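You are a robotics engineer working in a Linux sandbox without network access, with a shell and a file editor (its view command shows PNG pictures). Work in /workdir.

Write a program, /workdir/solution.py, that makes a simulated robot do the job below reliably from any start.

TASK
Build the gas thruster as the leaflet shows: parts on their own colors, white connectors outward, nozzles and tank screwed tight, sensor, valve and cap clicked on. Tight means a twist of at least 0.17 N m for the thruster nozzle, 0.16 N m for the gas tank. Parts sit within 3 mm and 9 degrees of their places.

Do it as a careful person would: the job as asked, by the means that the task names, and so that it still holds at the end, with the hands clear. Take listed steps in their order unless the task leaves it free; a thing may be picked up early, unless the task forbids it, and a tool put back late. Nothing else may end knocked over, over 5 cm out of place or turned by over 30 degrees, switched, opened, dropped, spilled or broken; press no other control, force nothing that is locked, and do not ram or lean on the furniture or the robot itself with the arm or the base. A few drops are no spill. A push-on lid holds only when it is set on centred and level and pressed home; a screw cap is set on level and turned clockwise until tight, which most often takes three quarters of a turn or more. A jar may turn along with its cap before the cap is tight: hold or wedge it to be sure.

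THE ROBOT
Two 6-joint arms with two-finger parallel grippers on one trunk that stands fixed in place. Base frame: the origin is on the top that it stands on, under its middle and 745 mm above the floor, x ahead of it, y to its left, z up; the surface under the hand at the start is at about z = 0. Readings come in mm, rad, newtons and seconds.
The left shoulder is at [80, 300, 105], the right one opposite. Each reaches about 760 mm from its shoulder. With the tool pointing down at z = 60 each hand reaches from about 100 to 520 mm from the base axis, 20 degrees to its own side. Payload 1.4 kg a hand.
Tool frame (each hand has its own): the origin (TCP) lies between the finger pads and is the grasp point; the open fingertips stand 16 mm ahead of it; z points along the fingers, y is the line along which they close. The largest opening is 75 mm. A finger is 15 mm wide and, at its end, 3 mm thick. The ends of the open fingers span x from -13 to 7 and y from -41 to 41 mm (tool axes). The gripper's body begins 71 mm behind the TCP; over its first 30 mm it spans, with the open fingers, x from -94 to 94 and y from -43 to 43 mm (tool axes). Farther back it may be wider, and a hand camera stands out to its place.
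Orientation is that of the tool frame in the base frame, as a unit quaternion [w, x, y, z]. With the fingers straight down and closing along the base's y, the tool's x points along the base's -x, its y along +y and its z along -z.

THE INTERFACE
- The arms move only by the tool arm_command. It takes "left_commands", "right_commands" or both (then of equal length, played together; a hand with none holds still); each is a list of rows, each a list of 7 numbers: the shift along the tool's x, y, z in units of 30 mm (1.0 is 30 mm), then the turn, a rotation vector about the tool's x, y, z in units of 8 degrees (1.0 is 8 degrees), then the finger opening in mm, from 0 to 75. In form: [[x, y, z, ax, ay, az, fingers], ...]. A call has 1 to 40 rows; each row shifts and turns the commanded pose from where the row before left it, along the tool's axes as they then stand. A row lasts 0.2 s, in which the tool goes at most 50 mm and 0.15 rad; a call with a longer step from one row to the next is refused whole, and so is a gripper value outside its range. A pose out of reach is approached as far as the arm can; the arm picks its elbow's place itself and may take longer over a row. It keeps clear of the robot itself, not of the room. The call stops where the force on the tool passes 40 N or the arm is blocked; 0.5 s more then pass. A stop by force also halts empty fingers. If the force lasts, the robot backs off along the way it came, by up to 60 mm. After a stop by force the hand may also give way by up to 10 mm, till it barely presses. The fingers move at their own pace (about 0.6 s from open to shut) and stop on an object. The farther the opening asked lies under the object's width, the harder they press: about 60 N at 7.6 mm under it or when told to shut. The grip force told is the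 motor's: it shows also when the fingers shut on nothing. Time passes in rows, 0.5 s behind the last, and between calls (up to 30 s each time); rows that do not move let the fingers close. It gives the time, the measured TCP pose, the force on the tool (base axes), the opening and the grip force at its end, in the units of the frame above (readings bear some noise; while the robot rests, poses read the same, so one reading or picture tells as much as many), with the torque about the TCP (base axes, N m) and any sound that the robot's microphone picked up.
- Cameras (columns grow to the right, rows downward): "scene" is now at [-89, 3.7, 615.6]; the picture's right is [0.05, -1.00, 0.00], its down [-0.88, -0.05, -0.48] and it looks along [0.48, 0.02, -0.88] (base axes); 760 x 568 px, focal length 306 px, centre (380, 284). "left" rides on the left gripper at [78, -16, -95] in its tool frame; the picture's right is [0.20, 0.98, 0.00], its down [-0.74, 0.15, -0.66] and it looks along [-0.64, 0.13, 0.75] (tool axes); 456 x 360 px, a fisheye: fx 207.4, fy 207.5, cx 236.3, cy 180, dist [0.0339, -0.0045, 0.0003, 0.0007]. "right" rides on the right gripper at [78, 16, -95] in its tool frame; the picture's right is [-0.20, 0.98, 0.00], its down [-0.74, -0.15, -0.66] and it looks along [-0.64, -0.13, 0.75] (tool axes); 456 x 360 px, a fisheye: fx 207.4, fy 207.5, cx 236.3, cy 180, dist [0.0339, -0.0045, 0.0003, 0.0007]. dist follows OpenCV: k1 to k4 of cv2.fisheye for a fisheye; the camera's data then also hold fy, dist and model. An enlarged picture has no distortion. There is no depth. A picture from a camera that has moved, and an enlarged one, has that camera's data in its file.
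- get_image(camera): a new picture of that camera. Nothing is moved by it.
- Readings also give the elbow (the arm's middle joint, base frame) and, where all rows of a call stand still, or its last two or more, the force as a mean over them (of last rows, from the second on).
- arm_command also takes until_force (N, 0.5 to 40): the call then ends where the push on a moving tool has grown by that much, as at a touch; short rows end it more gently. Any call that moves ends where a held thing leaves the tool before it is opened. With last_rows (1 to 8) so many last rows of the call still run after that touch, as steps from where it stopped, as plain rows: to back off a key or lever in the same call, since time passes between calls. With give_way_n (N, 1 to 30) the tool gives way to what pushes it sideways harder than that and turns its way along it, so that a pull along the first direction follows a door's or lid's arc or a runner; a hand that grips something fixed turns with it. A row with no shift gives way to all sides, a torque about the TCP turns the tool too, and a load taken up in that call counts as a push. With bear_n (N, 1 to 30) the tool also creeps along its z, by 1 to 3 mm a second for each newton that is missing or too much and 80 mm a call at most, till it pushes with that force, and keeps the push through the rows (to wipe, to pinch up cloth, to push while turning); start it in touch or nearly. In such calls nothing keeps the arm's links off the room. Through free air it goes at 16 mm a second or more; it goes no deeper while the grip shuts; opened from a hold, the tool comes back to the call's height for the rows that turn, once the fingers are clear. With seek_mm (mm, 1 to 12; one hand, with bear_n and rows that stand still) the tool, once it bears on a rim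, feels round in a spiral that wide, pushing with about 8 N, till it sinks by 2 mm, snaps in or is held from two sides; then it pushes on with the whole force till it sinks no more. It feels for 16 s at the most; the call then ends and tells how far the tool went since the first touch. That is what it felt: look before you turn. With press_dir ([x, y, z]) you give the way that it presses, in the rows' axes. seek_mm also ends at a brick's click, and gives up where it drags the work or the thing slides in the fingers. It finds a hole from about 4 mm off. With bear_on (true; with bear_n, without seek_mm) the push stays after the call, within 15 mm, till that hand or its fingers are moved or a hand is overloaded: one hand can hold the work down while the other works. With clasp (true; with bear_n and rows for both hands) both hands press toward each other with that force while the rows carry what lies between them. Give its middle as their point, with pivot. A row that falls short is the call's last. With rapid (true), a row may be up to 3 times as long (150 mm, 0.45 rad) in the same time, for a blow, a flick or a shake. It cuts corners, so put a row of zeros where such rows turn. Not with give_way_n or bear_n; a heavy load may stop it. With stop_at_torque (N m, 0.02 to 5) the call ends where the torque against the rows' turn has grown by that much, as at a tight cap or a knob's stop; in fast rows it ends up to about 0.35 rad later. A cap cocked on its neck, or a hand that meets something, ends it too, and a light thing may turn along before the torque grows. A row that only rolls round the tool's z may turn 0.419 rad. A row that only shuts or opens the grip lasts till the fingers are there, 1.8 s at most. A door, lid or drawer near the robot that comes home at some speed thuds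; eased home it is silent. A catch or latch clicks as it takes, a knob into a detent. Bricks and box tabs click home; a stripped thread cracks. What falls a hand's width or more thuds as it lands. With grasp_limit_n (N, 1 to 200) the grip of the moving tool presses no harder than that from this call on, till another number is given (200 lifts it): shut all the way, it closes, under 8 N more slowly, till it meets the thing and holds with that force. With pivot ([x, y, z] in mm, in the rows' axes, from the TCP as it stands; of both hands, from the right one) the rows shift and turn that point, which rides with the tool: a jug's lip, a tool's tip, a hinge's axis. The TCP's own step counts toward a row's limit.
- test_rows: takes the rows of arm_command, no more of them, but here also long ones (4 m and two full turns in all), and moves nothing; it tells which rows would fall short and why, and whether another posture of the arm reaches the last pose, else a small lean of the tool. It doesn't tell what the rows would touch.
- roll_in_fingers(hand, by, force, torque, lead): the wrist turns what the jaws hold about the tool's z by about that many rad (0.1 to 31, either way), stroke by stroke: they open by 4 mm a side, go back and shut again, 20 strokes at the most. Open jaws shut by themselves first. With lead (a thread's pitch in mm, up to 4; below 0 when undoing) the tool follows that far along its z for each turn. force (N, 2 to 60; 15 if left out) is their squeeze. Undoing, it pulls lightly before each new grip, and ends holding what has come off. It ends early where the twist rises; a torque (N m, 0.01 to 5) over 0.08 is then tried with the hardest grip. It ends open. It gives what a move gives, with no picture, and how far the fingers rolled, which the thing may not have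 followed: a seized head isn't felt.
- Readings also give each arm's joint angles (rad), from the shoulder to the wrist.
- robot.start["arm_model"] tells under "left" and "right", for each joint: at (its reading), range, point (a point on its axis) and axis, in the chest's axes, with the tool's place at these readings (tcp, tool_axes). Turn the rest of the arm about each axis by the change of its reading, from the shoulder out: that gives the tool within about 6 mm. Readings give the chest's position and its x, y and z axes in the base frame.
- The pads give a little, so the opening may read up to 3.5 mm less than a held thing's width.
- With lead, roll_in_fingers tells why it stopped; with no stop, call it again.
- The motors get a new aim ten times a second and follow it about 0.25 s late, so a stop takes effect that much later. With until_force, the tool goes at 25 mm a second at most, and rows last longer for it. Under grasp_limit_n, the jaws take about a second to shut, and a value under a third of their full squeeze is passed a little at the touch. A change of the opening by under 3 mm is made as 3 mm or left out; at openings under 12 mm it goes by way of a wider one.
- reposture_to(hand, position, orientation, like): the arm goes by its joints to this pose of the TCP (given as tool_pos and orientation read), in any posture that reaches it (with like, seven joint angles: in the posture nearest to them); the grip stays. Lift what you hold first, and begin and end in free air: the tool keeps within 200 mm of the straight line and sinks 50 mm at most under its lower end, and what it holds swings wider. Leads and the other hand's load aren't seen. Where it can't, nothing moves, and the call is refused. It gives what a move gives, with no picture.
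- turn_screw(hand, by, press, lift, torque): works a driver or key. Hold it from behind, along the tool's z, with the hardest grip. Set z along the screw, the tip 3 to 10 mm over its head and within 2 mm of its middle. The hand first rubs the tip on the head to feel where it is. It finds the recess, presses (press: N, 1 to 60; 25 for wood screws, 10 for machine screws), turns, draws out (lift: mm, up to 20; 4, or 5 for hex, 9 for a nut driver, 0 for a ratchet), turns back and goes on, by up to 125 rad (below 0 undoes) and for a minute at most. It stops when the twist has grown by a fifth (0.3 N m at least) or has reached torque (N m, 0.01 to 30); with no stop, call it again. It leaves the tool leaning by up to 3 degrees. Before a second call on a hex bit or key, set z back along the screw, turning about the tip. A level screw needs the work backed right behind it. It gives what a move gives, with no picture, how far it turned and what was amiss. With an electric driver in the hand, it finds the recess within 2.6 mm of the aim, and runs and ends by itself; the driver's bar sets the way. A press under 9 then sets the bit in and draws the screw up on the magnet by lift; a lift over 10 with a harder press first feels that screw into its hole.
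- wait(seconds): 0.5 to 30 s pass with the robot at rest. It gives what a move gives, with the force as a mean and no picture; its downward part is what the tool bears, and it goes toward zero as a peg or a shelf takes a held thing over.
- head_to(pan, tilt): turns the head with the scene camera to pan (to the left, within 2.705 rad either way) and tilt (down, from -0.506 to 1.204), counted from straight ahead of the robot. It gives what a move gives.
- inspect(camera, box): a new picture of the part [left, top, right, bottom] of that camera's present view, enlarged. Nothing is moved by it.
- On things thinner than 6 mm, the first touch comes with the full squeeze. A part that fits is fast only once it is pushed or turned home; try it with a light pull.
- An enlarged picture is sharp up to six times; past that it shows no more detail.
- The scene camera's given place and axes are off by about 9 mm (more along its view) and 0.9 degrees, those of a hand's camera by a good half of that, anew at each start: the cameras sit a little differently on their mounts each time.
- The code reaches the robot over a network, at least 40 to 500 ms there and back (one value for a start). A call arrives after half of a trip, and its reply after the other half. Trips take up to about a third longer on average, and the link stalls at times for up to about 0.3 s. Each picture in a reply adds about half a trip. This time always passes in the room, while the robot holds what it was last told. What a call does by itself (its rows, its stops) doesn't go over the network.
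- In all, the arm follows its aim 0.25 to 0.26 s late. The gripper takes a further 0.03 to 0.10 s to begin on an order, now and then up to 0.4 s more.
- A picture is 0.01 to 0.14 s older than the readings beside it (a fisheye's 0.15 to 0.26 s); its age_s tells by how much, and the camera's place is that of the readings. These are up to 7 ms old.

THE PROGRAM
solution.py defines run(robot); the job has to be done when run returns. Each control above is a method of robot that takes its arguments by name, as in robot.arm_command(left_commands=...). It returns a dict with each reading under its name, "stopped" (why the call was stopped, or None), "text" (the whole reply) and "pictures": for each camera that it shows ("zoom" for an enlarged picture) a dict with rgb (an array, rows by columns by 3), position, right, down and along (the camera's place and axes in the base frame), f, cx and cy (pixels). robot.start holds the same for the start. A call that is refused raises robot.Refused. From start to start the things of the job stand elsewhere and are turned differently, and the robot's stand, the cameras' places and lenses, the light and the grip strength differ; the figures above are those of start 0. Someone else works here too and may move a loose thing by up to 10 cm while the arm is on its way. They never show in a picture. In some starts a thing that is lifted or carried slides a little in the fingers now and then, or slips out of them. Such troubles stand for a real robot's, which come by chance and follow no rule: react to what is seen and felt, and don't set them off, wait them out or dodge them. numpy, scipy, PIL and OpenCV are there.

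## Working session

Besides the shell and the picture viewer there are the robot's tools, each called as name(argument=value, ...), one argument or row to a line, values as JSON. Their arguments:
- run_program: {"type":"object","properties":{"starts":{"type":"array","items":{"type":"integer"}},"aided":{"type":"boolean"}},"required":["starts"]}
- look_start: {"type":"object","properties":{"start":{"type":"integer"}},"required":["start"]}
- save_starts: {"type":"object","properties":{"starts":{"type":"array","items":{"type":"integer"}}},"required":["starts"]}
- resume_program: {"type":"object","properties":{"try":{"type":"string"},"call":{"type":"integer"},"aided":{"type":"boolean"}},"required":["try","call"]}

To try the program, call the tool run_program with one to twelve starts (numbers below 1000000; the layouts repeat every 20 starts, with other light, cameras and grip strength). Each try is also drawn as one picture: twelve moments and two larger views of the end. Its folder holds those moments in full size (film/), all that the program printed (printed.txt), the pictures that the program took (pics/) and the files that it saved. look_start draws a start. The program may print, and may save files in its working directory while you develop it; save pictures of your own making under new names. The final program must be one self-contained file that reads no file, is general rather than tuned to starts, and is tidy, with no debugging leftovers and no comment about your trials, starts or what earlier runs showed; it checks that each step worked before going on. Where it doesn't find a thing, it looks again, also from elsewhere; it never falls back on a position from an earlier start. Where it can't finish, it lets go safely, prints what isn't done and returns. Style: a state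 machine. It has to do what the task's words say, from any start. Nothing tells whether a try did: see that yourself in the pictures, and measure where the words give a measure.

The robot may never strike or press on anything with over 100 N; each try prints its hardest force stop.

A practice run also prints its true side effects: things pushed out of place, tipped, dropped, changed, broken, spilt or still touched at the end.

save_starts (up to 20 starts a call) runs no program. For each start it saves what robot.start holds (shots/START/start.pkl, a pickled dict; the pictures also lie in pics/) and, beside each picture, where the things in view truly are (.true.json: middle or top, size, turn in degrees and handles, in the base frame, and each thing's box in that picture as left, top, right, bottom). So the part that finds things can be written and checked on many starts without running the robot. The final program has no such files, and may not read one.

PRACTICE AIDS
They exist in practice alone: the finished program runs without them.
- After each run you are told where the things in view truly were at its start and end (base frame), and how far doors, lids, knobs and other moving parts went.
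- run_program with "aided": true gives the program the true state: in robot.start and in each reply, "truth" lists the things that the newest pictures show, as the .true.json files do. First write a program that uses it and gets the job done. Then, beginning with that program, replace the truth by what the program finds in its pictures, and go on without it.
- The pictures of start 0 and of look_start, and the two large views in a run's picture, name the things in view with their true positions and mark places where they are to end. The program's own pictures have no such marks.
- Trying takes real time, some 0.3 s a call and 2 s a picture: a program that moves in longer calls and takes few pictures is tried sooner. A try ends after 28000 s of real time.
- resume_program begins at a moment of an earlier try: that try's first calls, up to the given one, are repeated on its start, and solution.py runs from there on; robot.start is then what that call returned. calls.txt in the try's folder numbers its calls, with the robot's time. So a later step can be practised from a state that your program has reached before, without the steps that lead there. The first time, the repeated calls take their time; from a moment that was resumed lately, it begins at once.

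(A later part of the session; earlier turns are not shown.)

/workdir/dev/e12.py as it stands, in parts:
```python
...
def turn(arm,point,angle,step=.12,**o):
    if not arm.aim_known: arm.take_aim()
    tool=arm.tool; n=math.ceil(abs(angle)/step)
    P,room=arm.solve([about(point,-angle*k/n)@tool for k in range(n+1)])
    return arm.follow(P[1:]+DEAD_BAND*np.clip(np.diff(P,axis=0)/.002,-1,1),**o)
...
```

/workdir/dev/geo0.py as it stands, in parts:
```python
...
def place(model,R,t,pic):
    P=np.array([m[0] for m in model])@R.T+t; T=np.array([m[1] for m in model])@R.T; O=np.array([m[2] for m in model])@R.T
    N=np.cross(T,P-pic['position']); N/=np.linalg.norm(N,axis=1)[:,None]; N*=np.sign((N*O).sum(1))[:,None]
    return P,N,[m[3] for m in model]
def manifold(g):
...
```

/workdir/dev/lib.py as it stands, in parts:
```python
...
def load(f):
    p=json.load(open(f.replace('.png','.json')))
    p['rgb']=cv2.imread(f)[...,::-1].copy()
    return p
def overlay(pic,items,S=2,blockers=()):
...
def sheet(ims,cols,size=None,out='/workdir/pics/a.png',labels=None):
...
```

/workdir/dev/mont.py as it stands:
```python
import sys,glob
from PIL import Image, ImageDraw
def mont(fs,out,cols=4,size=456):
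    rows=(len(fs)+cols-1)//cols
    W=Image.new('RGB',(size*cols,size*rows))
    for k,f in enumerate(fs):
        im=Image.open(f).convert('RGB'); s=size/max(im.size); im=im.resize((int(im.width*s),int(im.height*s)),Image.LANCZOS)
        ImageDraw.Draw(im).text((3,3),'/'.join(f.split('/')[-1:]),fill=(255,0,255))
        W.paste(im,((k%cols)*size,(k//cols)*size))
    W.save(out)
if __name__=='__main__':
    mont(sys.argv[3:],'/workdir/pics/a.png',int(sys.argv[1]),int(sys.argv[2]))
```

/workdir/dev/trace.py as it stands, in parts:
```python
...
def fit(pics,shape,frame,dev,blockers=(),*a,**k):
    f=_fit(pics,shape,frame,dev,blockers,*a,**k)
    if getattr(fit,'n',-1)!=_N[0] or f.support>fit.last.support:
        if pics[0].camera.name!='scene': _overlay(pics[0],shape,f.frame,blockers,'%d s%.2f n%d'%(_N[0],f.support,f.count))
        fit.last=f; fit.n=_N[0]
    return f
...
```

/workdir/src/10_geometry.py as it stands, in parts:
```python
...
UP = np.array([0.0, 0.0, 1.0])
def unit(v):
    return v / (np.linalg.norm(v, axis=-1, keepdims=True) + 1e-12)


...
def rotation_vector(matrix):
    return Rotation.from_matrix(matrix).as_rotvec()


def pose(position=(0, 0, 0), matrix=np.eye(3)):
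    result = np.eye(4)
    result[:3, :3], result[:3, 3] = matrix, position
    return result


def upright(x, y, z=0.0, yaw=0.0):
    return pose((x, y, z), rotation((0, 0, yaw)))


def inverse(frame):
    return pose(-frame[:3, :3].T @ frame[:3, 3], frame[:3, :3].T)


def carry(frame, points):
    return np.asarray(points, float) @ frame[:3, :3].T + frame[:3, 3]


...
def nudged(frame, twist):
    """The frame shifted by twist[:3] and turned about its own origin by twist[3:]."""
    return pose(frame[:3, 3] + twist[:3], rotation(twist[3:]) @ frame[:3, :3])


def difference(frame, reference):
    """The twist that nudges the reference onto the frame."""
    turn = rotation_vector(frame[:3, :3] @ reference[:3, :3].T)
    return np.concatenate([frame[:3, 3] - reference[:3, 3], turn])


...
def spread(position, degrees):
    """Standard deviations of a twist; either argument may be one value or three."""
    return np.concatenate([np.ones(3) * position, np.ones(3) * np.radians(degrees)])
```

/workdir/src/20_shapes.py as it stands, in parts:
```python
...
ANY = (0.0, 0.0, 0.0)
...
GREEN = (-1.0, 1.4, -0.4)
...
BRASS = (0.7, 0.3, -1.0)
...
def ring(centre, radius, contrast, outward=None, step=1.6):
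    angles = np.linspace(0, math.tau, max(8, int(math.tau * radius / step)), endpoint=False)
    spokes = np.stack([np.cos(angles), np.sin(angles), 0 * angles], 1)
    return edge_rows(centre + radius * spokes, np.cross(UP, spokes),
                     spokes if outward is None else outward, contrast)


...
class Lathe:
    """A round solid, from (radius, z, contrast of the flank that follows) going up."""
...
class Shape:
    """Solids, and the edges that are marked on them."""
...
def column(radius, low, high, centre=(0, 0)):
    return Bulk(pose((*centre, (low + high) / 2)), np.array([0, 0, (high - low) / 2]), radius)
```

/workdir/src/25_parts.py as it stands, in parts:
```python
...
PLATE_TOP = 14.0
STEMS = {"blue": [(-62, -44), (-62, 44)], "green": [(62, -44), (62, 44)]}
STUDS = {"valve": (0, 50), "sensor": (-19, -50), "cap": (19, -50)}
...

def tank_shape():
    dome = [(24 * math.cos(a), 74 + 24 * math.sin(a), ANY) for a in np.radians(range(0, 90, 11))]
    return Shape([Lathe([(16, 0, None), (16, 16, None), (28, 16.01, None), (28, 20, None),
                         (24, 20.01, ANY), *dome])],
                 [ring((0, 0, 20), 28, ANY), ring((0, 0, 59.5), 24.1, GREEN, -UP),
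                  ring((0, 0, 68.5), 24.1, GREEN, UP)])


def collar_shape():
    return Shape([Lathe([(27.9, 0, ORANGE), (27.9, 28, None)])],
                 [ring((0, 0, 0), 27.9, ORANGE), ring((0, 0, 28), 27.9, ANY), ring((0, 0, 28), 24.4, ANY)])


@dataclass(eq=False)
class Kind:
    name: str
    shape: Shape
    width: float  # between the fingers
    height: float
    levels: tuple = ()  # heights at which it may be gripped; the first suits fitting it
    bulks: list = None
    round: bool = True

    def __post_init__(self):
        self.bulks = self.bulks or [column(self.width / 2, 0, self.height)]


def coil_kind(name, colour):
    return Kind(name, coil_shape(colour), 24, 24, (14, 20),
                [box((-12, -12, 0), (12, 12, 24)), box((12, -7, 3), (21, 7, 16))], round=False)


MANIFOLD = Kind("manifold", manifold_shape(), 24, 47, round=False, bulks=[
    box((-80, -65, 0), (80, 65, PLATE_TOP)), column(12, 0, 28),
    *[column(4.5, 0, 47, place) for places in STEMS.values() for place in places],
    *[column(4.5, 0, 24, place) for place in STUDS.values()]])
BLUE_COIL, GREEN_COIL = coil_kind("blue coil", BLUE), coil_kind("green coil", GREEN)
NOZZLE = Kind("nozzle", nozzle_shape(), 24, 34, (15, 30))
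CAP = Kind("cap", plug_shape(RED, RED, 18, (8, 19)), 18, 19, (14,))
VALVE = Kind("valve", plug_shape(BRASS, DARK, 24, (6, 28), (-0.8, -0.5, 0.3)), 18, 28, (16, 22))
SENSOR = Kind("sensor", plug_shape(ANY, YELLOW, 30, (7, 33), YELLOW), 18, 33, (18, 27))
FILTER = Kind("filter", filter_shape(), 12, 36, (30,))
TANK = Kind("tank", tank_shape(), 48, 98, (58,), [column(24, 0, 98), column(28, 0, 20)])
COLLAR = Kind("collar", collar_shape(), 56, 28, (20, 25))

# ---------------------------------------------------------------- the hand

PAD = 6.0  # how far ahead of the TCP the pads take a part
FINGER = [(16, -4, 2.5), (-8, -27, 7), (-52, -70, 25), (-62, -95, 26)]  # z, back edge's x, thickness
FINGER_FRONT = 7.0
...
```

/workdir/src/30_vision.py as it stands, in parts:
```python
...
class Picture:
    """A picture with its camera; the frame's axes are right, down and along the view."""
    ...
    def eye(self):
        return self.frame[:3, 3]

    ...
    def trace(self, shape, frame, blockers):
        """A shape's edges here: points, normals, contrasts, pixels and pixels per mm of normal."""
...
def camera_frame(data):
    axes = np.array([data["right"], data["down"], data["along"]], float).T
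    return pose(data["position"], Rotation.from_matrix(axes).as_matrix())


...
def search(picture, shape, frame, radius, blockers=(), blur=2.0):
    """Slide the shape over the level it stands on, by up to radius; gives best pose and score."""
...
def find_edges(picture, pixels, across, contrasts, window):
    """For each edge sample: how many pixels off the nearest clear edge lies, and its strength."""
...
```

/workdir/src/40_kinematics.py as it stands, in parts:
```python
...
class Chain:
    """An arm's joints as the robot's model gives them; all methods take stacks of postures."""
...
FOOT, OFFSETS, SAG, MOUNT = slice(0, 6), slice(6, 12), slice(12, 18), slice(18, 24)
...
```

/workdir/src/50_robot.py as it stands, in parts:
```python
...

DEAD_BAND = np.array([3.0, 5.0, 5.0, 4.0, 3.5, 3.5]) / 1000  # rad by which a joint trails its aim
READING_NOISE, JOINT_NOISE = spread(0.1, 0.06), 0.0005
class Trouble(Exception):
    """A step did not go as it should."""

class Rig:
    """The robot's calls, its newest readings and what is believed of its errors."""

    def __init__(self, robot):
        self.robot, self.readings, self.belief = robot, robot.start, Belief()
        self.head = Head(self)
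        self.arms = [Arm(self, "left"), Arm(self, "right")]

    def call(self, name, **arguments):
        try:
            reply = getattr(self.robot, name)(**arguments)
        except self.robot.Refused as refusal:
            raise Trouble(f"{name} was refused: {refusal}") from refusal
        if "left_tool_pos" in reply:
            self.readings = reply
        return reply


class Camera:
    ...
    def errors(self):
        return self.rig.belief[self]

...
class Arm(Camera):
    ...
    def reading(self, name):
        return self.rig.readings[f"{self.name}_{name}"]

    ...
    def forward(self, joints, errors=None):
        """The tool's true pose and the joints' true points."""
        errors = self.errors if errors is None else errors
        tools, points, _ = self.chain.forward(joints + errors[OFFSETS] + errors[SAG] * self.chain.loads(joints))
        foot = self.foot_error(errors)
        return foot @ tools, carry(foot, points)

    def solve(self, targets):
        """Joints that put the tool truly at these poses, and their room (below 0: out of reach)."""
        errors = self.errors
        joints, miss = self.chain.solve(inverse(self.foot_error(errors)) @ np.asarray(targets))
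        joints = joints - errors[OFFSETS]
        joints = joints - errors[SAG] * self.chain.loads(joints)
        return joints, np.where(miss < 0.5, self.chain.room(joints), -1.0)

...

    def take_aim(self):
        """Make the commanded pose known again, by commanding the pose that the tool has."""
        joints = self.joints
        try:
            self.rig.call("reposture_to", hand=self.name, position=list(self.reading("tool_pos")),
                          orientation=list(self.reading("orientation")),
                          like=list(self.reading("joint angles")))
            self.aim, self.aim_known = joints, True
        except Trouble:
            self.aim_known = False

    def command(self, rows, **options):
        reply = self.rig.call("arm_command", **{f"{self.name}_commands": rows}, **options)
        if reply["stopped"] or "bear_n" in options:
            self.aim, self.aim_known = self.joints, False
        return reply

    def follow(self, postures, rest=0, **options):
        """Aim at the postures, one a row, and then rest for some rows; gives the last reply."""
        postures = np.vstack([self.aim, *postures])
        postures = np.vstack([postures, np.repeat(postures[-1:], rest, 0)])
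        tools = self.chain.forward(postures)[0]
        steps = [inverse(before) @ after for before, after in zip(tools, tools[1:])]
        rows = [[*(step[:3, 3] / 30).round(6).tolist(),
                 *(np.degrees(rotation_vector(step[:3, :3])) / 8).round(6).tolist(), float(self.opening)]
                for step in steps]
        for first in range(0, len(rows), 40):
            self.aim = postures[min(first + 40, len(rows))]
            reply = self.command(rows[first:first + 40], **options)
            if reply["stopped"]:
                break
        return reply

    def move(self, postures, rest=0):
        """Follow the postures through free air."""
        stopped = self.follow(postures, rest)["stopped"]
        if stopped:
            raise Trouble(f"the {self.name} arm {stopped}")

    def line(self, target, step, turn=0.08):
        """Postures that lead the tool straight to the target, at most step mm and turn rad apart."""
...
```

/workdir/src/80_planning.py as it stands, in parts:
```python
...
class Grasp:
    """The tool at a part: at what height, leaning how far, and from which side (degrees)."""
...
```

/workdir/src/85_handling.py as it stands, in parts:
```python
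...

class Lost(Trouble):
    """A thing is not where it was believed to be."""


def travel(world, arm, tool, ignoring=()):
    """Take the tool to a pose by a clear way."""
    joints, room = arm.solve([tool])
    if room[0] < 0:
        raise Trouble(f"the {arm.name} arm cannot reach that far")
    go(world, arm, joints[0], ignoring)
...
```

```bash
cd /workdir; grep -v check runs/017_start7/log.txt | cut -c1-150 | head -34;  grep -v "check\|lead" runs/017_start16/log.txt | cut -c1-150; python3 - <<'E'
exec(open('/workdir/dev/lib.py').read())
for f,h,s in(('runs/017_start7/fr.pkl','left',7),('runs/017_start16/fr.pkl','right',16)):
    D=pickle.load(open(f,'rb')); C=Chain(pickle.load(open(f'shots/{s}/start.pkl','rb')),h)
    tau=[];lead=[]
    for aim,q,_,_,F,T in D:
        tool,P,A=C.forward(q); J=np.hstack([np.cross(A,tool[:3,3]-P)/1e3,A]); tau.append(-J@np.r_[F,T]); lead.append(aim-q)
    tau=np.array(tau); lead=np.array(lead)
    print(f,'K',np.array([np.polyfit(lead[:,j],tau[:,j],1)[0] for j in range(6)]),'r',np.array([np.corrcoef(lead[:,j],tau[:,j])[0,1] for j in range(6)]),'tau sd',tau.std(0),'lead sd',lead.std(0)*1e3)
E
```

```text
[30 46s] 0.5 [1.57 0.44 0.43 0.42 0.53 0.18 0.47 0.08]
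[38 52s] 0.5 [2.18 1.17 0.5  0.79 0.62 0.62 0.86 0.46]
[46 59s] 0.5 [0.57 1.26 1.07 0.93 1.83 0.85 0.51 0.34]
[54 66s] 0.75 [1.67 0.11 0.74 0.35 0.36 0.3  0.3  0.85]
[62 72s] 0.75 [0.63 0.86 0.55 0.89 0.67 1.71 0.8  0.55]
[70 79s] 0.75 [1.57 1.1  0.83 0.72 0.89 0.56 0.43 0.59]
[78 85s] 1.0 [1.   0.94 0.42 1.22 2.05 0.53 0.92 0.69]
[86 92s] 1.0 [0.7  1.27 0.75 0.93 1.33 0.25 0.09 0.09]
[94 98s] 1.0 [0.76 1.24 1.01 0.27 1.16 0.53 0.44 1.32]
[96 102s] z 34.6 lead [-0.69  0.06 -3.29  0.25  0.53  0.21] [0.3, 0.6, 0.5] [-0.05, 0.02, -0.04]
[97 102s] z 32.0 lead [-0.91  0.27 -1.99  0.24  0.41  0.21] [7.8, -1.0, 1.4] [0.02, 0.07, -0.06]
[98 103s] z 30.9 lead [-1.02 -0.43 -2.39  0.13  0.42  0.09] [8.2, -1.4, 2.3] [-0.01, 0.06, -0.03]
[99 104s] z 30.6 lead [-1.03 -0.33 -3.59  0.13  0.42  0.09] [4.7, 1.1, 2.3] [0.0, 0.08, -0.04]
[100 105s] z 30.5 lead [-0.95  0.08 -4.98  0.24  0.41  0.21] [2.6, 0.0, 3.9] [-0.07, -0.06, 0.02]
[101 106s] z 30.5 lead [-0.98 -0.22 -6.48  0.14  0.54  0.09] [3.6, -0.8, 3.2] [0.04, 0.12, -0.01]
[102 106s] z 30.2 lead [-1.31 -0.01 -7.58  0.14  0.54  0.09] [5.9, -0.8, 6.7] [0.03, 0.11, -0.01]
[103 107s] z 30.2 lead [-1.25  0.   -9.17  0.28  0.75  0.2 ] [6.9, -1.0, 6.0] [0.01, 0.12, -0.03]
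[104 108s] z 29.8 lead [ -1.29   0.01 -10.37   0.28   0.75   0.2 ] [2.8, -0.4, 5.7] [-0.05, 0.06, -0.03]
[105 109s] z 29.9 lead [ -1.24   0.22 -11.96   0.18   0.88   0.21] [2.7, 0.3, 6.1] [0.0, 0.14, -0.05]
[106 110s] z 29.8 lead [ -1.3    0.23 -13.36   0.18   0.88   0.21] [3.8, 0.8, 6.6] [-0.01, 0.11, -0.03]
[107 110s] z 29.7 lead [ -1.36   0.35 -14.65   0.18   0.88   0.21] [4.9, -0.5, 7.2] [0.02, 0.19, -0.03]
[108 111s] z 29.6 lead [ -1.43   0.36 -16.04   0.18   0.88   0.21] [6.1, -0.1, 10.2] [0.02, 0.17, -0.05]
[109 112s] z 29.6 lead [ -1.6    0.38 -17.63   0.18   0.88   0.21] [5.6, -0.3, 10.3] [0.04, 0.21, -0.06]
[135 144s] 0.5 [0.56 1.09 1.12 0.41 0.68 0.96 0.94 0.25]
[143 150s] 0.5 [1.49 1.   0.51 0.26 0.88 0.88 0.29 0.37]
[151 156s] 0.5 [0.37 0.37 0.64 0.45 0.45 0.14 1.47 0.78]
[159 163s] 0.75 [2.07 0.84 0.64 0.64 0.76 0.41 0.31 0.4 ]
[167 169s] 0.75 [2.07 0.65 0.63 1.7  1.2  0.84 0.78 1.01]
[175 176s] 0.75 [0.62 0.65 0.56 0.11 0.68 0.46 0.36 0.99]
[183 182s] 1.0 [0.38 0.29 0.68 0.33 0.33 0.83 0.49 0.6 ]
[191 189s] 1.0 [0.44 0.57 0.11 0.6  0.88 1.16 0.48 0.23]
[199 195s] 1.0 [1.37 0.55 0.47 0.11 0.62 0.34 0.29 0.73]
[201 198s] z 34.5 lead [-1.11  1.14 -2.67  0.18  0.35  0.16] [-0.6, 0.2, 1.2] [-0.01, 0.04, -0.02]
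[202 199s] z 32.1 lead [-0.42  1.55 -1.87  0.1   0.19  0.29] [-0.3, 0.5, 0.3] [-0.03, 0.04, -0.05]
[30 50s] 0.5 [1.7  1.3  0.97 0.59 0.79 0.87 0.97 0.56]
[38 58s] 0.5 [2.37 1.79 1.82 0.56 0.57 0.53 0.29 0.29]
[46 66s] 0.5 [0.34 0.35 1.04 0.61 0.27 0.17 0.17 0.17]
[54 74s] 0.75 [1.58 0.83 0.25 0.21 0.21 1.03 0.21 0.82]
[62 81s] 0.75 [1.56 1.56 1.65 2.08 1.25 0.59 0.49 0.82]
[70 89s] 0.75 [1.8  0.95 0.68 0.32 0.32 0.32 0.06 1.08]
[78 97s] 1.0 [1.28 0.5  0.5  0.34 0.87 1.45 0.92 1.19]
[86 104s] 1.0 [0.45 0.37 0.64 0.69 0.72 0.24 0.24 0.48]
[94 112s] 1.0 [1.36 0.61 0.5  0.5  0.9  0.59 0.66 0.95]
[135 163s] 0.5 [0.97 0.93 0.91 0.57 1.67 0.75 1.33 0.15]
[143 171s] 0.5 [1.47 1.09 0.43 0.43 0.39 0.57 1.06 0.56]
[151 179s] 0.5 [1.6  0.55 1.64 0.36 0.3  0.82 0.61 0.68]
[159 186s] 0.75 [1.88 0.6  0.6  0.32 0.22 0.45 0.23 0.13]
[167 194s] 0.75 [0.58 0.53 1.42 0.88 1.1  0.47 0.1  0.27]
[175 202s] 0.75 [2.05 0.55 1.08 1.41 0.49 0.51 0.51 0.09]
[183 209s] 1.0 [0.63 0.72 0.72 0.87 0.59 0.63 0.92 0.45]
[191 217s] 1.0 [2.   1.49 1.69 2.12 0.19 0.12 0.35 0.84]
[199 225s] 1.0 [1.18 1.15 1.2  0.89 1.36 0.98 0.74 0.16]
runs/017_start7/fr.pkl K [65.53 48.13 54.95 14.89 -1.31 10.14] r [ 0.52  0.67  0.57  0.35 -0.07  0.67] tau sd [0.27 0.99 1.02 0.69 0.1  0.07] lead sd [ 2.1  13.73 10.48 16.3   5.52  4.89]
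runs/017_start16/fr.pkl K [28.11 57.01 88.74 -0.32 -0.12  6.72] r [ 0.27  0.76  0.68 -0.01 -0.01  0.41] tau sd [0.21 1.04 1.09 0.62 0.09 0.08] lead sd [ 2.05 13.89  8.29 12.47  5.57  5.07]
```

```bash
cd /workdir; python3 - <<'E'
exec(open('/workdir/dev/lib.py').read())
for f in('runs/015_start7/fr.pkl','runs/015_start2/fr.pkl','runs/015_start16/fr.pkl'):
    D=pickle.load(open(f,'rb')); L=np.array([d[0]-d[1] for d in D])*1e3
    print([L[i*45:(i+1)*45].mean(0).round(1) for i in range(3)])
E
grep -n "tank" runs/014_start7/log.txt | cut -c1-190 | head -8; grep -n "inspect" runs/014_start7/calls.txt | sed -n '28,42p' | cut -c1-100; ls runs/014_start7/pics/*zoom.png | sed -n '28,42p' | xargs -n1 basename | tr '\n' ' '
```

```text
[array([ 0.7,  0.2, -1. , -0.3,  1.6,  0.4]), array([-0.8, -0.1, -1.2,  0.3,  1.4, -1.1]), array([-0.2, -0.7, -0.6, -0. ,  0.4, -1. ])]
[array([-0.1,  0.9, -1.5,  0.5, -0.8,  0.6]), array([ 2.9,  1.4, -1.2,  0.4, -0. ,  4. ]), array([-0. ,  1. , -0.2, -1. , -1.1,  1.9])]
[array([-1.3, -0.9, -2.2,  1.2, -1.8, -0.1]), array([-1.6, -1.4, -0.2, -0.9, -1.1, -0.2]), array([-2.6, -0.8, -0.8, -0.5, -2.6, -1.1])]
124:[192 384s] ==  tank 24 105 30 150.0
125:[194 387s] check left tank s0.88 n221 moved [ 0.53 -0.31 -0.  ] local [-0.85  0.27  2.03  0.19  0.54 -0.03]
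126:[204 400s] load tank s0.82 n163 gap 46.8 at [23.49 -0.93 56.91] change [ 1.   -0.81 -2.23  0.53  1.6  -0.  ]
128:[207 404s] load tank s0.66 n131 gap 46.8 at [23.5  -0.99 56.36] change [ 0.01 -0.06 -0.55  0.07 -0.19 -0.  ]
144:[227 484s]    truth [('manifold', [401.0, 211.0, 24.0], 9.0, 0, [0.0, 47.0]), ('gas tank', [401.0, 211.0, 69.0], 3.0, 0, [20.0, 118.0])]
151:[236 514s]    truth [('manifold', [401.0, 211.0, 24.0], 9.0, 0, [0.0, 47.0]), ('gas tank', [401.0, 211.0, 67.0], 62.0, 0, [18.0, 116.0])]
158:[245 544s]    truth [('manifold', [401.0, 211.0, 24.0], 9.0, 0, [0.0, 47.0]), ('gas tank', [401.0, 211.0, 66.0], 122.0, 0, [17.0, 115.0])]
165:[254 574s]    truth [('manifold', [401.0, 211.0, 24.0], 9.0, 0, [0.0, 47.0]), ('gas tank', [401.0, 211.0, 65.0], -180.0, 0, [16.0, 114.0])]
143:143 314.4 s inspect
145:145 320.3 s inspect
151:151 327.0 s inspect
153:153 333.1 s inspect
154:154 333.4 s inspect
168:168 353.8 s inspect
170:170 358.3 s inspect
178:178 367.2 s inspect
180:180 370.8 s inspect
181:181 371.1 s inspect
192:192 384.3 s inspect
194:194 387.6 s inspect
204:204 400.1 s inspect
206:206 404.3 s inspect
207:207 404.7 s inspect
174_zoom.png 176_zoom.png 182_zoom.png 185_zoom.png 186_zoom.png 201_zoom.png 203_zoom.png 211_zoom.png 214_zoom.png 215_zoom.png 226_zoom.png 228_zoom.png 239_zoom.png 241_zoom.png 242_zoom.png 
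```

```bash
cd /workdir; python3 dev/mont.py 3 520 runs/014_start7/o_0194.jpg runs/014_start7/o_0204.jpg runs/014_start7/o_0206.jpg runs/014_start7/pics/228_zoom.png runs/014_start7/pics/239_zoom.png runs/014_start7/o_0285.jpg
```

```text
(no output)
```

View /workdir/pics/a.png

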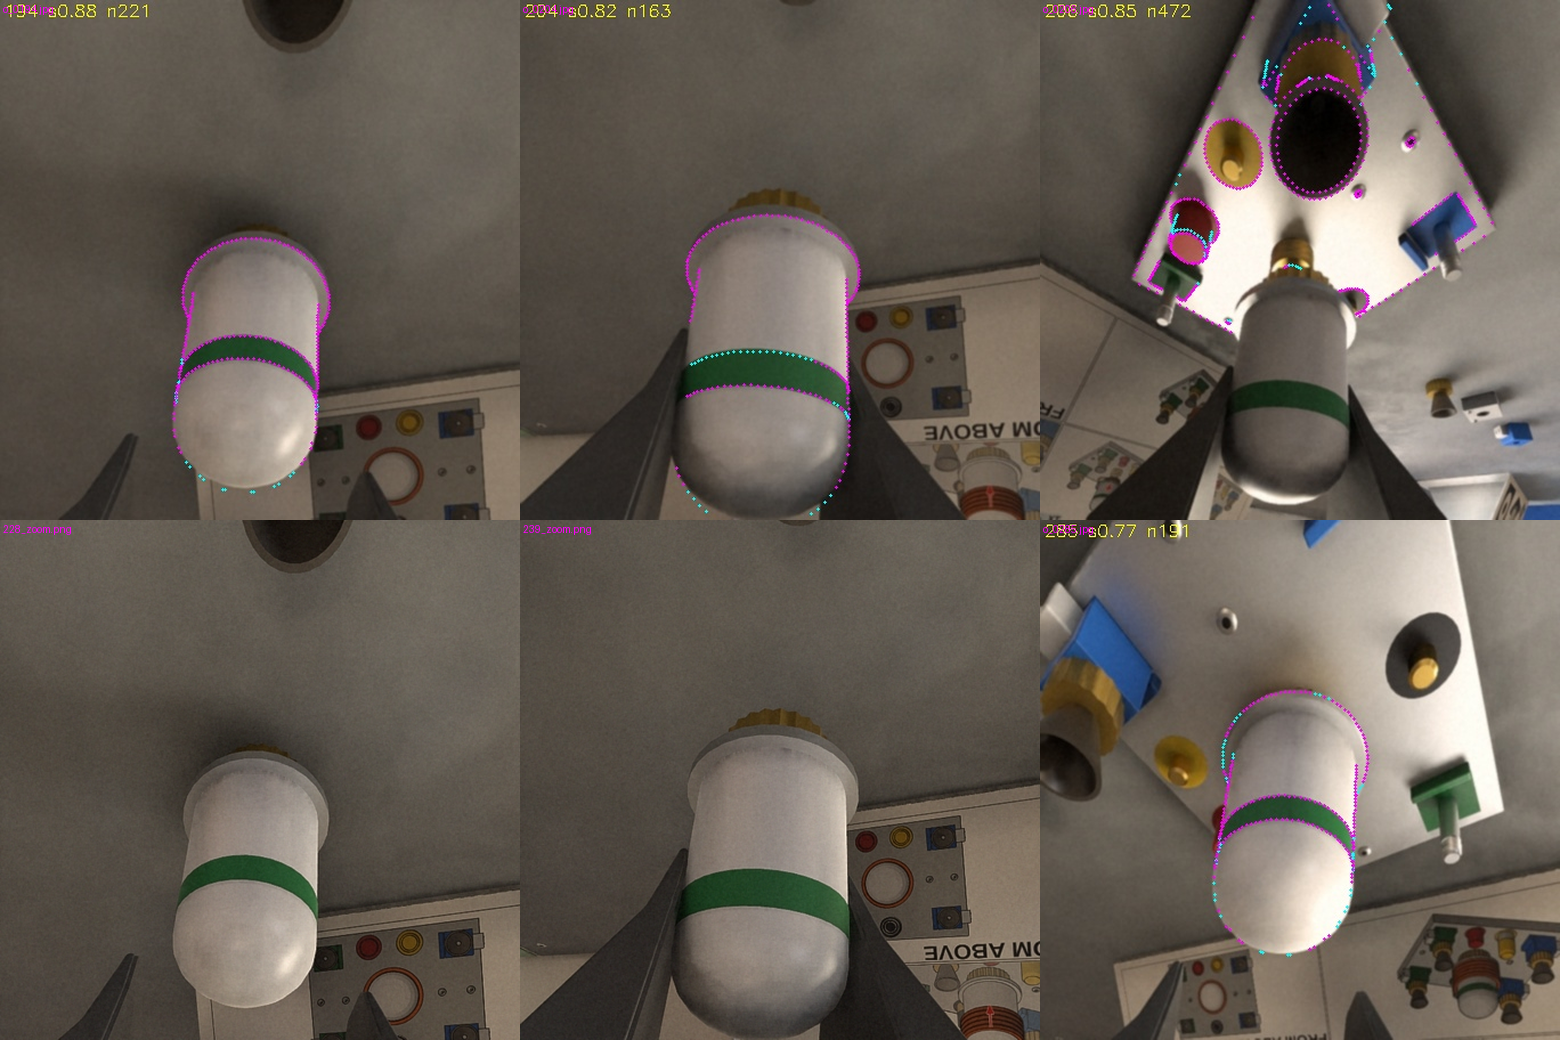

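```bash
cd /workdir; grep -n "tank" runs/014_start16/log.txt runs/014_start14/log.txt runs/012*/log.txt runs/013*/log.txt | grep "load\|check" | cut -c1-150; cat > dev/tank.py <<'E'
exec(open('/workdir/dev/lib.py').read())
from scipy.optimize import least_squares
def shape(p):
    fb,ft,b0,b1,dz,rn,rb=p
    dome=[(24*math.cos(a),dz+(98-dz)*math.sin(a),ANY) for a in np.radians(range(0,90,6))]
    return Shape([Lathe([(rn,0,None),(rn,fb,None),(28,fb+.01,None),(28,ft,None),(24,ft+.01,ANY),*dome])],
      [ring((0,0,0),rn,BRASS),ring((0,0,fb),28,ANY),ring((0,0,ft),28,ANY),ring((0,0,b0),rb,GREEN,-UP),ring((0,0,b1),rb,GREEN,UP)])
st=pickle.load(open('shots/7/start.pkl','rb'))
w,x,y,z=st['left_orientation']; mount=inverse(pose(st['left_tool_pos'],Rotation.from_quat([x,y,z,w]).as_matrix()))@camera_frame(st['pictures']['left'])
P=[]
for n in('239','242'):
    d=load(f'runs/014_start7/pics/{n}_zoom.png'); print(d.keys()); P.append(d)
d=P[0]; full=P[0]
plain=camera_frame(d)
pic=Picture(d,np.eye(4))
# initial pose: by search over the direction
G=inverse(Grasp(TANK,58,24,0).frame); c=inverse(mount)@G
cen=carry(c,(0,0,50)); ax=unit(cen); R=Rotation.align_vectors([ax],[[0,0,1]])[0].as_matrix()
F=pose(matrix=R.T)@c
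p=np.array([16,20,59.5,68.5,74,16,24.1])
f=fit([pic],TANK.shape,F,spread(5,5),windows=(30,20,14,10,7,5,3,3)); print(f.support,f.count); F=f.frame
ims=[overlay(pic,[(shape(p),F)],2)]
for it,wd in enumerate((12,10,8,6,5,4,3,3)):
    sh=shape(p); Pt,N,C,u,stp=pic.trace(sh,F,()); off,s=find_edges(pic,u,unit(stp),C,wd); tgt=u+off[:,None]*unit(stp); nrm=unit(stp); ok=s>.012
    def res(x):
        _,_,_,u2,_=pic.trace(shape(x[6:]),nudged(F,x[:6]*[1,1,1,.02,.02,.02]),())
        k=np.argmin(np.linalg.norm(u[ok,None]-u2[None],axis=-1),1)
        return np.r_[np.sum((u2[k]-tgt[ok])*nrm[ok],1),.1*x[:6],.1*(x[6:]-p)]
    r=least_squares(res,np.r_[np.zeros(6),p],loss='cauchy',f_scale=wd/4,diff_step=None,x_scale=1,max_nfev=8)
    F=nudged(F,r.x[:6]*[1,1,1,.02,.02,.02]); p=r.x[6:]; print(p,np.median(np.abs(r.fun)))
ims.append(overlay(pic,[(shape(p),F)],2)); sheet(ims,2,750)
E
python3 dev/tank.py
```

```text
runs/014_start16/log.txt:117:[186 460s] check right tank s0.87 n209 moved [ 0.42 -0.61 -0.  ] local [-0.54 -0.15  1.94  0.01  0.39  0.07]
runs/014_start16/log.txt:118:[195 474s] load tank s0.83 n168 gap 46.8 at [12.93  1.31 60.71] change [ 0.66  1.17 -2.05 -0.11  0.7   0.  ]
runs/014_start16/log.txt:120:[198 478s] load tank s0.70 n142 gap 46.8 at [15.73  1.31 61.28] change [ 2.8  -0.    0.57 -0.13  2.51  0.  ]
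dict_keys(['position', 'right', 'down', 'along', 'f', 'cx', 'cy', 'age_s', 'rgb'])
dict_keys(['position', 'right', 'down', 'along', 'f', 'cx', 'cy', 'age_s', 'rgb'])
0.760525305596567 186
[17.97 21.69 62.92 72.81 77.84 16.61 24.33] 0.38371255313219166
[18.36 22.09 62.85 72.72 77.93 18.44 24.13] 0.32952399786704045
[18.23 22.18 62.56 72.41 77.76 18.8  24.04] 0.23608776209553942
[18.25 22.25 62.45 72.28 77.78 18.6  24.08] 0.18656565299139344
[18.27 22.28 62.4  72.23 77.79 18.55 24.02] 0.1901770258365821
[18.28 22.28 62.34 72.17 77.83 18.52 24.04] 0.17369651025489696
[18.29 22.29 62.41 72.23 77.81 18.52 24.11] 0.16076010826919956
[18.27 22.28 62.44 72.26 77.79 18.55 24.14] 0.15919471680698072
```

View /workdir/pics/a.png

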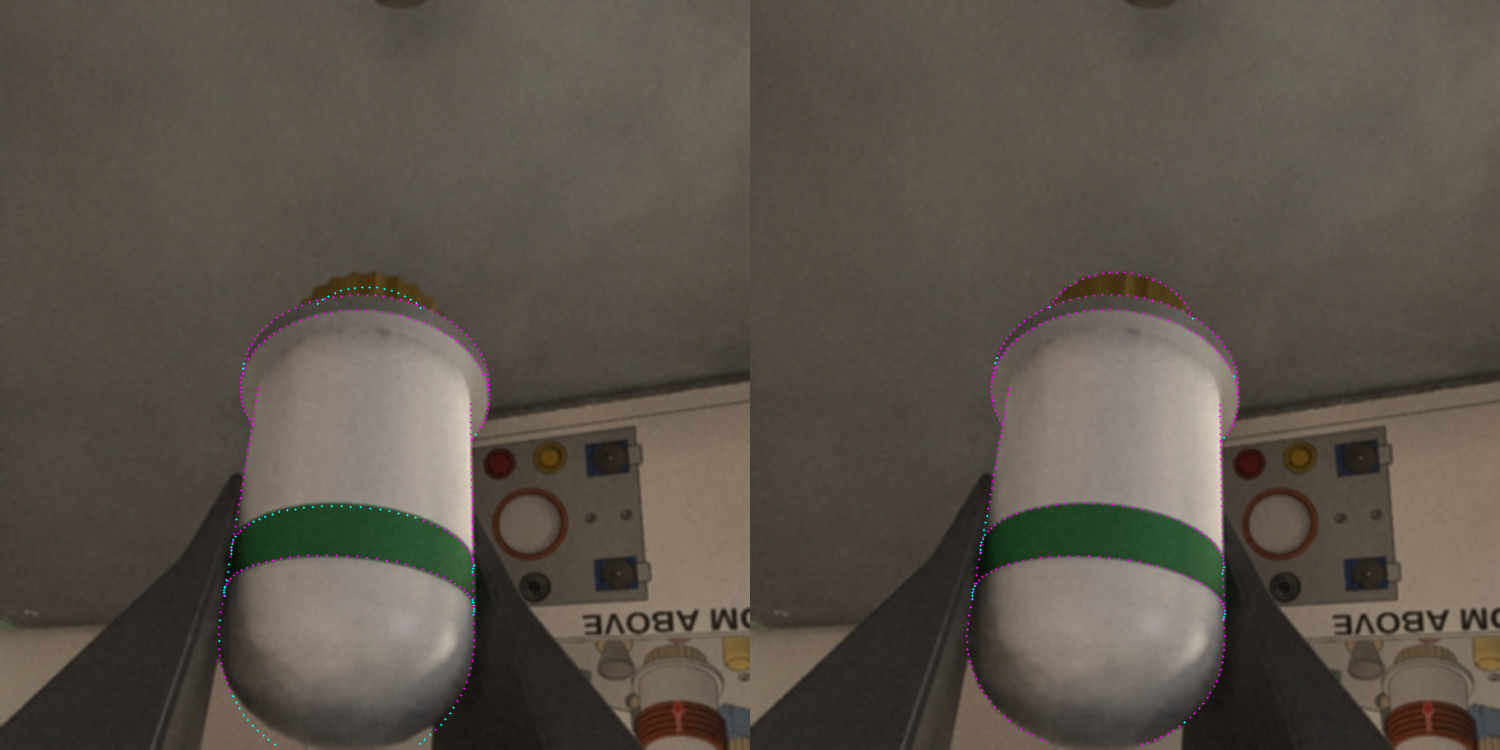

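```bash
cd /workdir; python3 - <<'E'
import re,glob,numpy as np,collections
np.set_printoptions(precision=2,suppress=True,linewidth=170)
A=collections.defaultdict(list);B=collections.defaultdict(list)
for f in glob.glob('runs/01[0-4]*/log.txt'):
    prev=None
    for l in open(f):
        m=re.search(r'check (left|right) (.*) s([\d.]+) n(\d+) moved \[(.*?)\] local \[(.*?)\]',l)
        if m: A[m[2]].append([float(m[3])]+[float(x) for x in m[6].split()]); prev=m[2]
        m=re.search(r'load (.*) s([\d.]+) n(\d+) gap.*change \[(.*?)\]',l)
        if m: B[m[1],'first' if prev==m[1] else 'later'].append([float(m[2])]+[float(x) for x in m[4].split()])
for k,v in A.items(): print(k,len(v),np.mean(v,0),np.std(v,0))
for k,v in sorted(B.items()): print(k,len(v),np.mean(v,0),np.std(v,0))
E
```

```text
manifold 76 [ 0.9   0.01  0.05  0.05  0.01  0.01 -0.01] [0.08 0.3  0.47 0.26 0.1  0.13 0.11]
blue coil 8 [ 0.87  0.07 -0.07 -0.24 -0.21  0.15  0.15] [0.04 0.2  0.09 0.39 0.19 0.24 0.25]
nozzle 6 [ 0.77  0.02 -0.14 -0.37  0.04 -0.01  0.02] [0.05 0.15 0.18 0.27 0.09 0.06 0.05]
green coil 3 [ 0.91  0.09 -0.1  -0.4  -0.06 -0.23  0.22] [0.06 0.08 0.1  0.3  0.34 0.39 0.17]
cap 3 [ 0.87  0.    0.18  0.54  0.07 -0.12 -0.01] [0.   0.12 0.22 0.15 0.13 0.03 0.02]
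filter 3 [ 0.82 -0.04  0.07 -0.09 -0.05  0.06  0.01] [0.05 0.16 0.14 0.25 0.04 0.13 0.06]
tank 2 [ 0.88 -0.7   0.06  1.98  0.1   0.47  0.02] [0.01 0.15 0.21 0.04 0.09 0.08 0.05]
valve 1 [ 0.81  0.12  0.11  0.19  0.23  0.01 -0.01] [0. 0. 0. 0. 0. 0. 0.]
sensor 1 [ 0.76 -0.1  -0.01  0.48  0.    0.11  0.01] [0. 0. 0. 0. 0. 0. 0.]
collar 1 [ 0.96 -0.18 -0.05 -0.08 -0.24  0.16  0.09] [0. 0. 0. 0. 0. 0. 0.]
('blue coil', 'first') 8 [ 0.71 -0.33  0.01  0.   -0.01  0.33 -0.2 ] [0.06 0.61 0.62 0.54 0.22 0.51 0.43]
('blue coil', 'later') 8 [ 0.69  0.04  0.08  0.47  0.07 -0.76  0.03] [0.08 0.4  0.15 1.02 0.19 1.63 0.29]
('cap', 'first') 3 [ 0.85  0.33 -0.46 -1.67 -0.12 -1.55  0.  ] [0.16 0.25 0.12 0.81 0.12 2.48 0.  ]
('cap', 'later') 2 [ 0.83  0.16 -0.06 -0.28 -0.19 -0.12  0.  ] [0.12 0.25 0.06 0.38 0.17 0.27 0.  ]
('collar', 'first') 1 [ 0.7  -2.27  1.12 -0.34  0.79 -2.66  0.  ] [0. 0. 0. 0. 0. 0. 0.]
('collar', 'later') 1 [ 0.97  0.3   0.19 -0.24 -1.01  2.95  0.  ] [0. 0. 0. 0. 0. 0. 0.]
('filter', 'first') 3 [ 0.83 -0.2   0.08  0.58 -0.04  0.24  0.  ] [0.04 0.41 0.51 0.76 0.06 0.06 0.  ]
('filter', 'later') 3 [ 0.87  0.26  0.1  -0.44 -0.15 -0.05  0.  ] [0.07 0.16 0.23 0.31 0.15 0.11 0.  ]
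('green coil', 'first') 2 [ 0.72 -0.6  -0.21 -0.01 -0.27  0.25 -0.41] [0.07 0.78 0.01 0.04 0.01 0.94 0.33]
('green coil', 'later') 2 [ 0.76  0.07  0.1   0.79 -0.04 -0.05  0.01] [0.02 0.1  0.02 0.77 0.02 0.08 0.06]
('nozzle', 'first') 6 [ 0.68 -0.09  0.17  0.16 -0.04 -0.05  0.  ] [0.03 0.59 0.61 0.43 0.19 0.26 0.  ]
('nozzle', 'later') 5 [ 0.74 -0.07 -0.07  0.17 -0.01 -0.09  0.  ] [0.08 0.13 0.15 0.16 0.03 0.08 0.  ]
('sensor', 'first') 1 [ 0.94 -0.46 -0.17 -0.62 -0.18  0.27  0.  ] [0. 0. 0. 0. 0. 0. 0.]
('sensor', 'later') 1 [ 0.86  0.07  0.08 -0.06  0.01  0.1   0.  ] [0. 0. 0. 0. 0. 0. 0.]
('tank', 'first') 2 [ 0.82  0.83  0.18 -2.14  0.21  1.15  0.  ] [0.01 0.17 0.99 0.09 0.32 0.45 0.  ]
('tank', 'later') 2 [ 0.68  1.4  -0.03  0.01 -0.03  1.16  0.  ] [0.02 1.39 0.03 0.56 0.1  1.35 0.  ]
('valve', 'first') 1 [ 0.89 -0.45 -0.24  0.23 -0.29  0.35  0.  ] [0. 0. 0. 0. 0. 0. 0.]
('valve', 'later') 1 [0.75 0.06 0.11 0.1  0.13 0.13 0.  ] [0. 0. 0. 0. 0. 0. 0.]
```

```bash
cd /workdir; cp -r src src_old; python3 - <<'E'
s=open('src/25_parts.py').read()
a=s.index('def tank_shape():'); b=s.index('def collar_shape():')
s=s[:a]+'''def tank_shape():
    dome = [(24 * math.cos(a), 78 + 20 * math.sin(a), ANY) for a in np.radians(range(0, 90, 11))]
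    return Shape([Lathe([(18.3, 0, BRASS), (18.3, 18, None), (28, 18.01, None), (28, 22, None),
                         (24, 22.01, ANY), *dome])],
                 [ring((0, 0, 0), 18.3, BRASS), ring((0, 0, 18), 28, ANY), ring((0, 0, 22), 28, ANY),
                  ring((0, 0, 62.2), 24.1, GREEN, -UP), ring((0, 0, 72), 24.1, GREEN, UP)])


'''+s[b:]
s=s.replace('[column(24, 0, 98), column(28, 0, 20)]','[column(24, 0, 98), column(28, 0, 22)]')
s=s.replace('18, 19, (14,))','18, 19, (15,))')
s=s.replace('''PAD = 6.0  # how far ahead of the TCP the pads take a part
''','''PADS, TIPS = 6.0, 13.0  # how far ahead of the TCP a part is held in a deep and in a shallow grasp
''')
s=s.replace('''

# ---------------------------------------------------------------- the hand
''','''

@dataclass(eq=False)
class Seat:
    """A part's place on the manifold. Heights are those of its foot over that place."""
    kind: Kind
    home: np.ndarray
    entry: float  # from where it is lowered
    guide: float  # where it meets its stem, stud or bore
    loose: float = 0.0  # where it rests until it is clicked or screwed on
    pitch: float = 0.0


def leaflet_steps():
    """The seats in the leaflet's order; within a step the order is free."""
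    stems = [(kind, x, y) for kind, colour in ((BLUE_COIL, "blue"), (GREEN_COIL, "green")) for x, y in STEMS[colour]]
    return [[Seat(kind, upright(x, y, PLATE_TOP, 0 if x > 0 else math.pi), 42, 33) for kind, x, y in stems],
            [Seat(NOZZLE, upright(x, y, PLATE_TOP + 24), 20, 9, loose=4, pitch=1.0) for _, x, y in stems],
            [Seat(kind, upright(*STUDS[kind.name], PLATE_TOP), 20, 10, loose=2) for kind in (CAP, VALVE, SENSOR)],
            [Seat(FILTER, upright(0, 0, PLATE_TOP), 24, 14)],
            [Seat(TANK, upright(0, 0, PLATE_TOP), 45, 14, loose=6, pitch=1.5)],
            [Seat(COLLAR, upright(0, 0, PLATE_TOP + 22), 86, 58)]]


# ---------------------------------------------------------------- the hand
''')
open('src/25_parts.py','w').write(s)

s=open('src/50_robot.py').read()
s=s.replace('DEAD_BAND = np.array([3.0, 5.0, 5.0, 4.0, 3.5, 3.5]) / 1000  # rad by which a joint trails its aim',
'''DEAD_BAND = np.array([2.0, 3.5, 3.0, 3.0, 3.5, 3.5]) / 1000  # rad by which a joint trails its aim
STIFFNESS = np.array([80.0, 80.0, 80.0, 10.0, 10.0, 10.0])  # N m per rad that it lags''')
s=s.replace('''class Rig:''','''class Lost(Trouble):
    """A thing is not where it was believed to be."""

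    def __init__(self, thing, how="is not where it was"):
        super().__init__(f"the {thing.kind.name} {how}")
        self.thing = thing


class Rig:''')
a=s.index('    def take_aim(self):')
s=s[:a]+'''    def take_aim(self):
        """Make the commanded pose known, by commanding the pose that the tool has."""
        joints = self.joints
        try:
            self.rig.call("reposture_to", hand=self.name, position=list(self.reading("tool_pos")),
                          orientation=list(self.reading("orientation")),
                          like=list(self.reading("joint angles")))
            self.aim, self.aim_known = joints, True
        except Trouble:
            self.aim = self.joints

    def follow(self, postures, rest=0, **options):
        """Aim at the postures, one a row, and then rest for some rows; gives the last reply."""
        if not self.aim_known:
            self.take_aim()
        postures = np.vstack([self.aim, *postures])
        postures = np.vstack([postures, np.repeat(postures[-1:], rest, 0)])
        tools = self.chain.forward(postures)[0]
        steps = [inverse(before) @ after for before, after in zip(tools, tools[1:])]
        rows = [[*(step[:3, 3] / 30).round(6).tolist(),
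                 *(np.degrees(rotation_vector(step[:3, :3])) / 8).round(6).tolist(), float(self.opening)]
                for step in steps]
        for first in range(0, len(rows), 40):
            reply = self.rig.call("arm_command", **{f"{self.name}_commands": rows[first:first + 40]}, **options)
            self.aim = postures[min(first + 40, len(rows))]
            if reply["stopped"]:
                self.aim, self.aim_known = self.joints, False
                break
        if self.load and self.reading("finger_gap") < min(self.load.kind.width - 8, 10):
            raise Lost(self.load, "has left the fingers")
        return reply

    def move(self, postures, rest=0):
        """Follow the postures where nothing should stop the arm."""
        stopped = self.follow(postures, rest)["stopped"]
        if stopped:
            raise Trouble(f"the {self.name} arm stopped: {stopped}")

    def trace(self, tools):
        """Postures that lead the tool through these poses, ahead of the joints' friction."""
        postures, room = self.solve(tools)
        if room.min() < 0:
            raise Trouble(f"the {self.name} arm cannot reach that far")
        before = np.vstack([self.joints, self.joints, postures[:-2]])[:len(postures)]
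        return postures + DEAD_BAND * np.clip((postures - before) / 0.003, -1, 1)

    def slide(self, target, step=8.0, rest=0):
        """Go straight to a pose nearby, by so many mm a row."""
        tool = self.tool
        twist = difference(target, tool)
        count = math.ceil(max(np.linalg.norm(twist[:3]) / step, np.linalg.norm(twist[3:]) / 0.08, 1e-3))
        self.move(self.trace([nudged(tool, twist * (index + 1) / count) for index in range(count)]), rest)

    @property
    def gains(self):
        """The tool's twist per rad of each joint."""
        tool, points, axes = self.chain.forward(self.joints + self.errors[OFFSETS])
        return np.hstack([np.cross(axes, tool[:3, 3] - points), axes]).T

    @property
    def lead(self):
        """The twist from where the tool is to where it is aimed."""
        return self.gains @ (self.aim - self.joints)

    def nudge(self, *twists):
        """Shift the aim by a small twist, or to each of several in turn."""
        self.move([self.aim + np.linalg.solve(self.gains, twist) for twist in twists])

    def settle(self, target, tolerance=0.8, tries=5):
        """Correct until the tool rests within the tolerance of the target."""
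        for _ in range(tries):
            if self.distance(target) < tolerance:
                break
            self.nudge(CORRECTION * np.clip(difference(target, self.tool), -spread(3, 2), spread(3, 2)))

    def distance(self, target):
        twist = difference(target, self.tool)
        return max(np.linalg.norm(twist[:3]), 40 * np.linalg.norm(twist[3:]))

    def yielding(self, point, force, torque=0.0):
        """By how much the aim has to lead the joints to push down (N) and turn clockwise (N m) at a point."""
        moment = np.cross(point - self.tool[:3, 3], -force * UP) / 1000 - torque * UP
        torques = self.gains.T @ np.concatenate([-force * UP / 1000, moment])
        return torques * (1 / STIFFNESS + self.errors[SAG])

    def ease_to(self, aim, rest=0):
        """Shift the aim of a blocked arm in small steps; gives the reply."""
        count = math.ceil(np.abs(aim - self.aim).max() / 0.02 + 1e-3)
        return self.follow(np.linspace(self.aim, aim, count + 1)[1:], rest)

    def set_fingers(self, opening):
        self.opening = opening
        self.follow([], rest=2)


CORRECTION = np.array([0.7, 0.7, 0.7, 0.4, 0.4, 0.4])  # the share of an error that a nudge takes back
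'''
open('src/50_robot.py','w').write(s)
E
grep -h "left the tool" runs/014_start14/log.txt | cut -c1-250; grep -h "snap" runs/01*/log.txt | cut -c1-220 | head -4
```

```text
[74 154s]    * arm_command {} stopped in row 16 (right hand): the held thing left the tool; the commanded pose is now the measured one {}
[173 370s]    * arm_command {'bear_n': 24, 'press_dir': [0.027, -0.024, 0.9993]} None {'heard': 'snap'}
[200 433s]    * arm_command {'bear_n': 16, 'press_dir': [0.0062, -0.0353, 0.9994]} None {'heard': 'snap'}
[162 344s]    * arm_command {'bear_n': 16, 'press_dir': [0.0513, -0.0261, 0.9983]} None {'heard': 'snap'}
```

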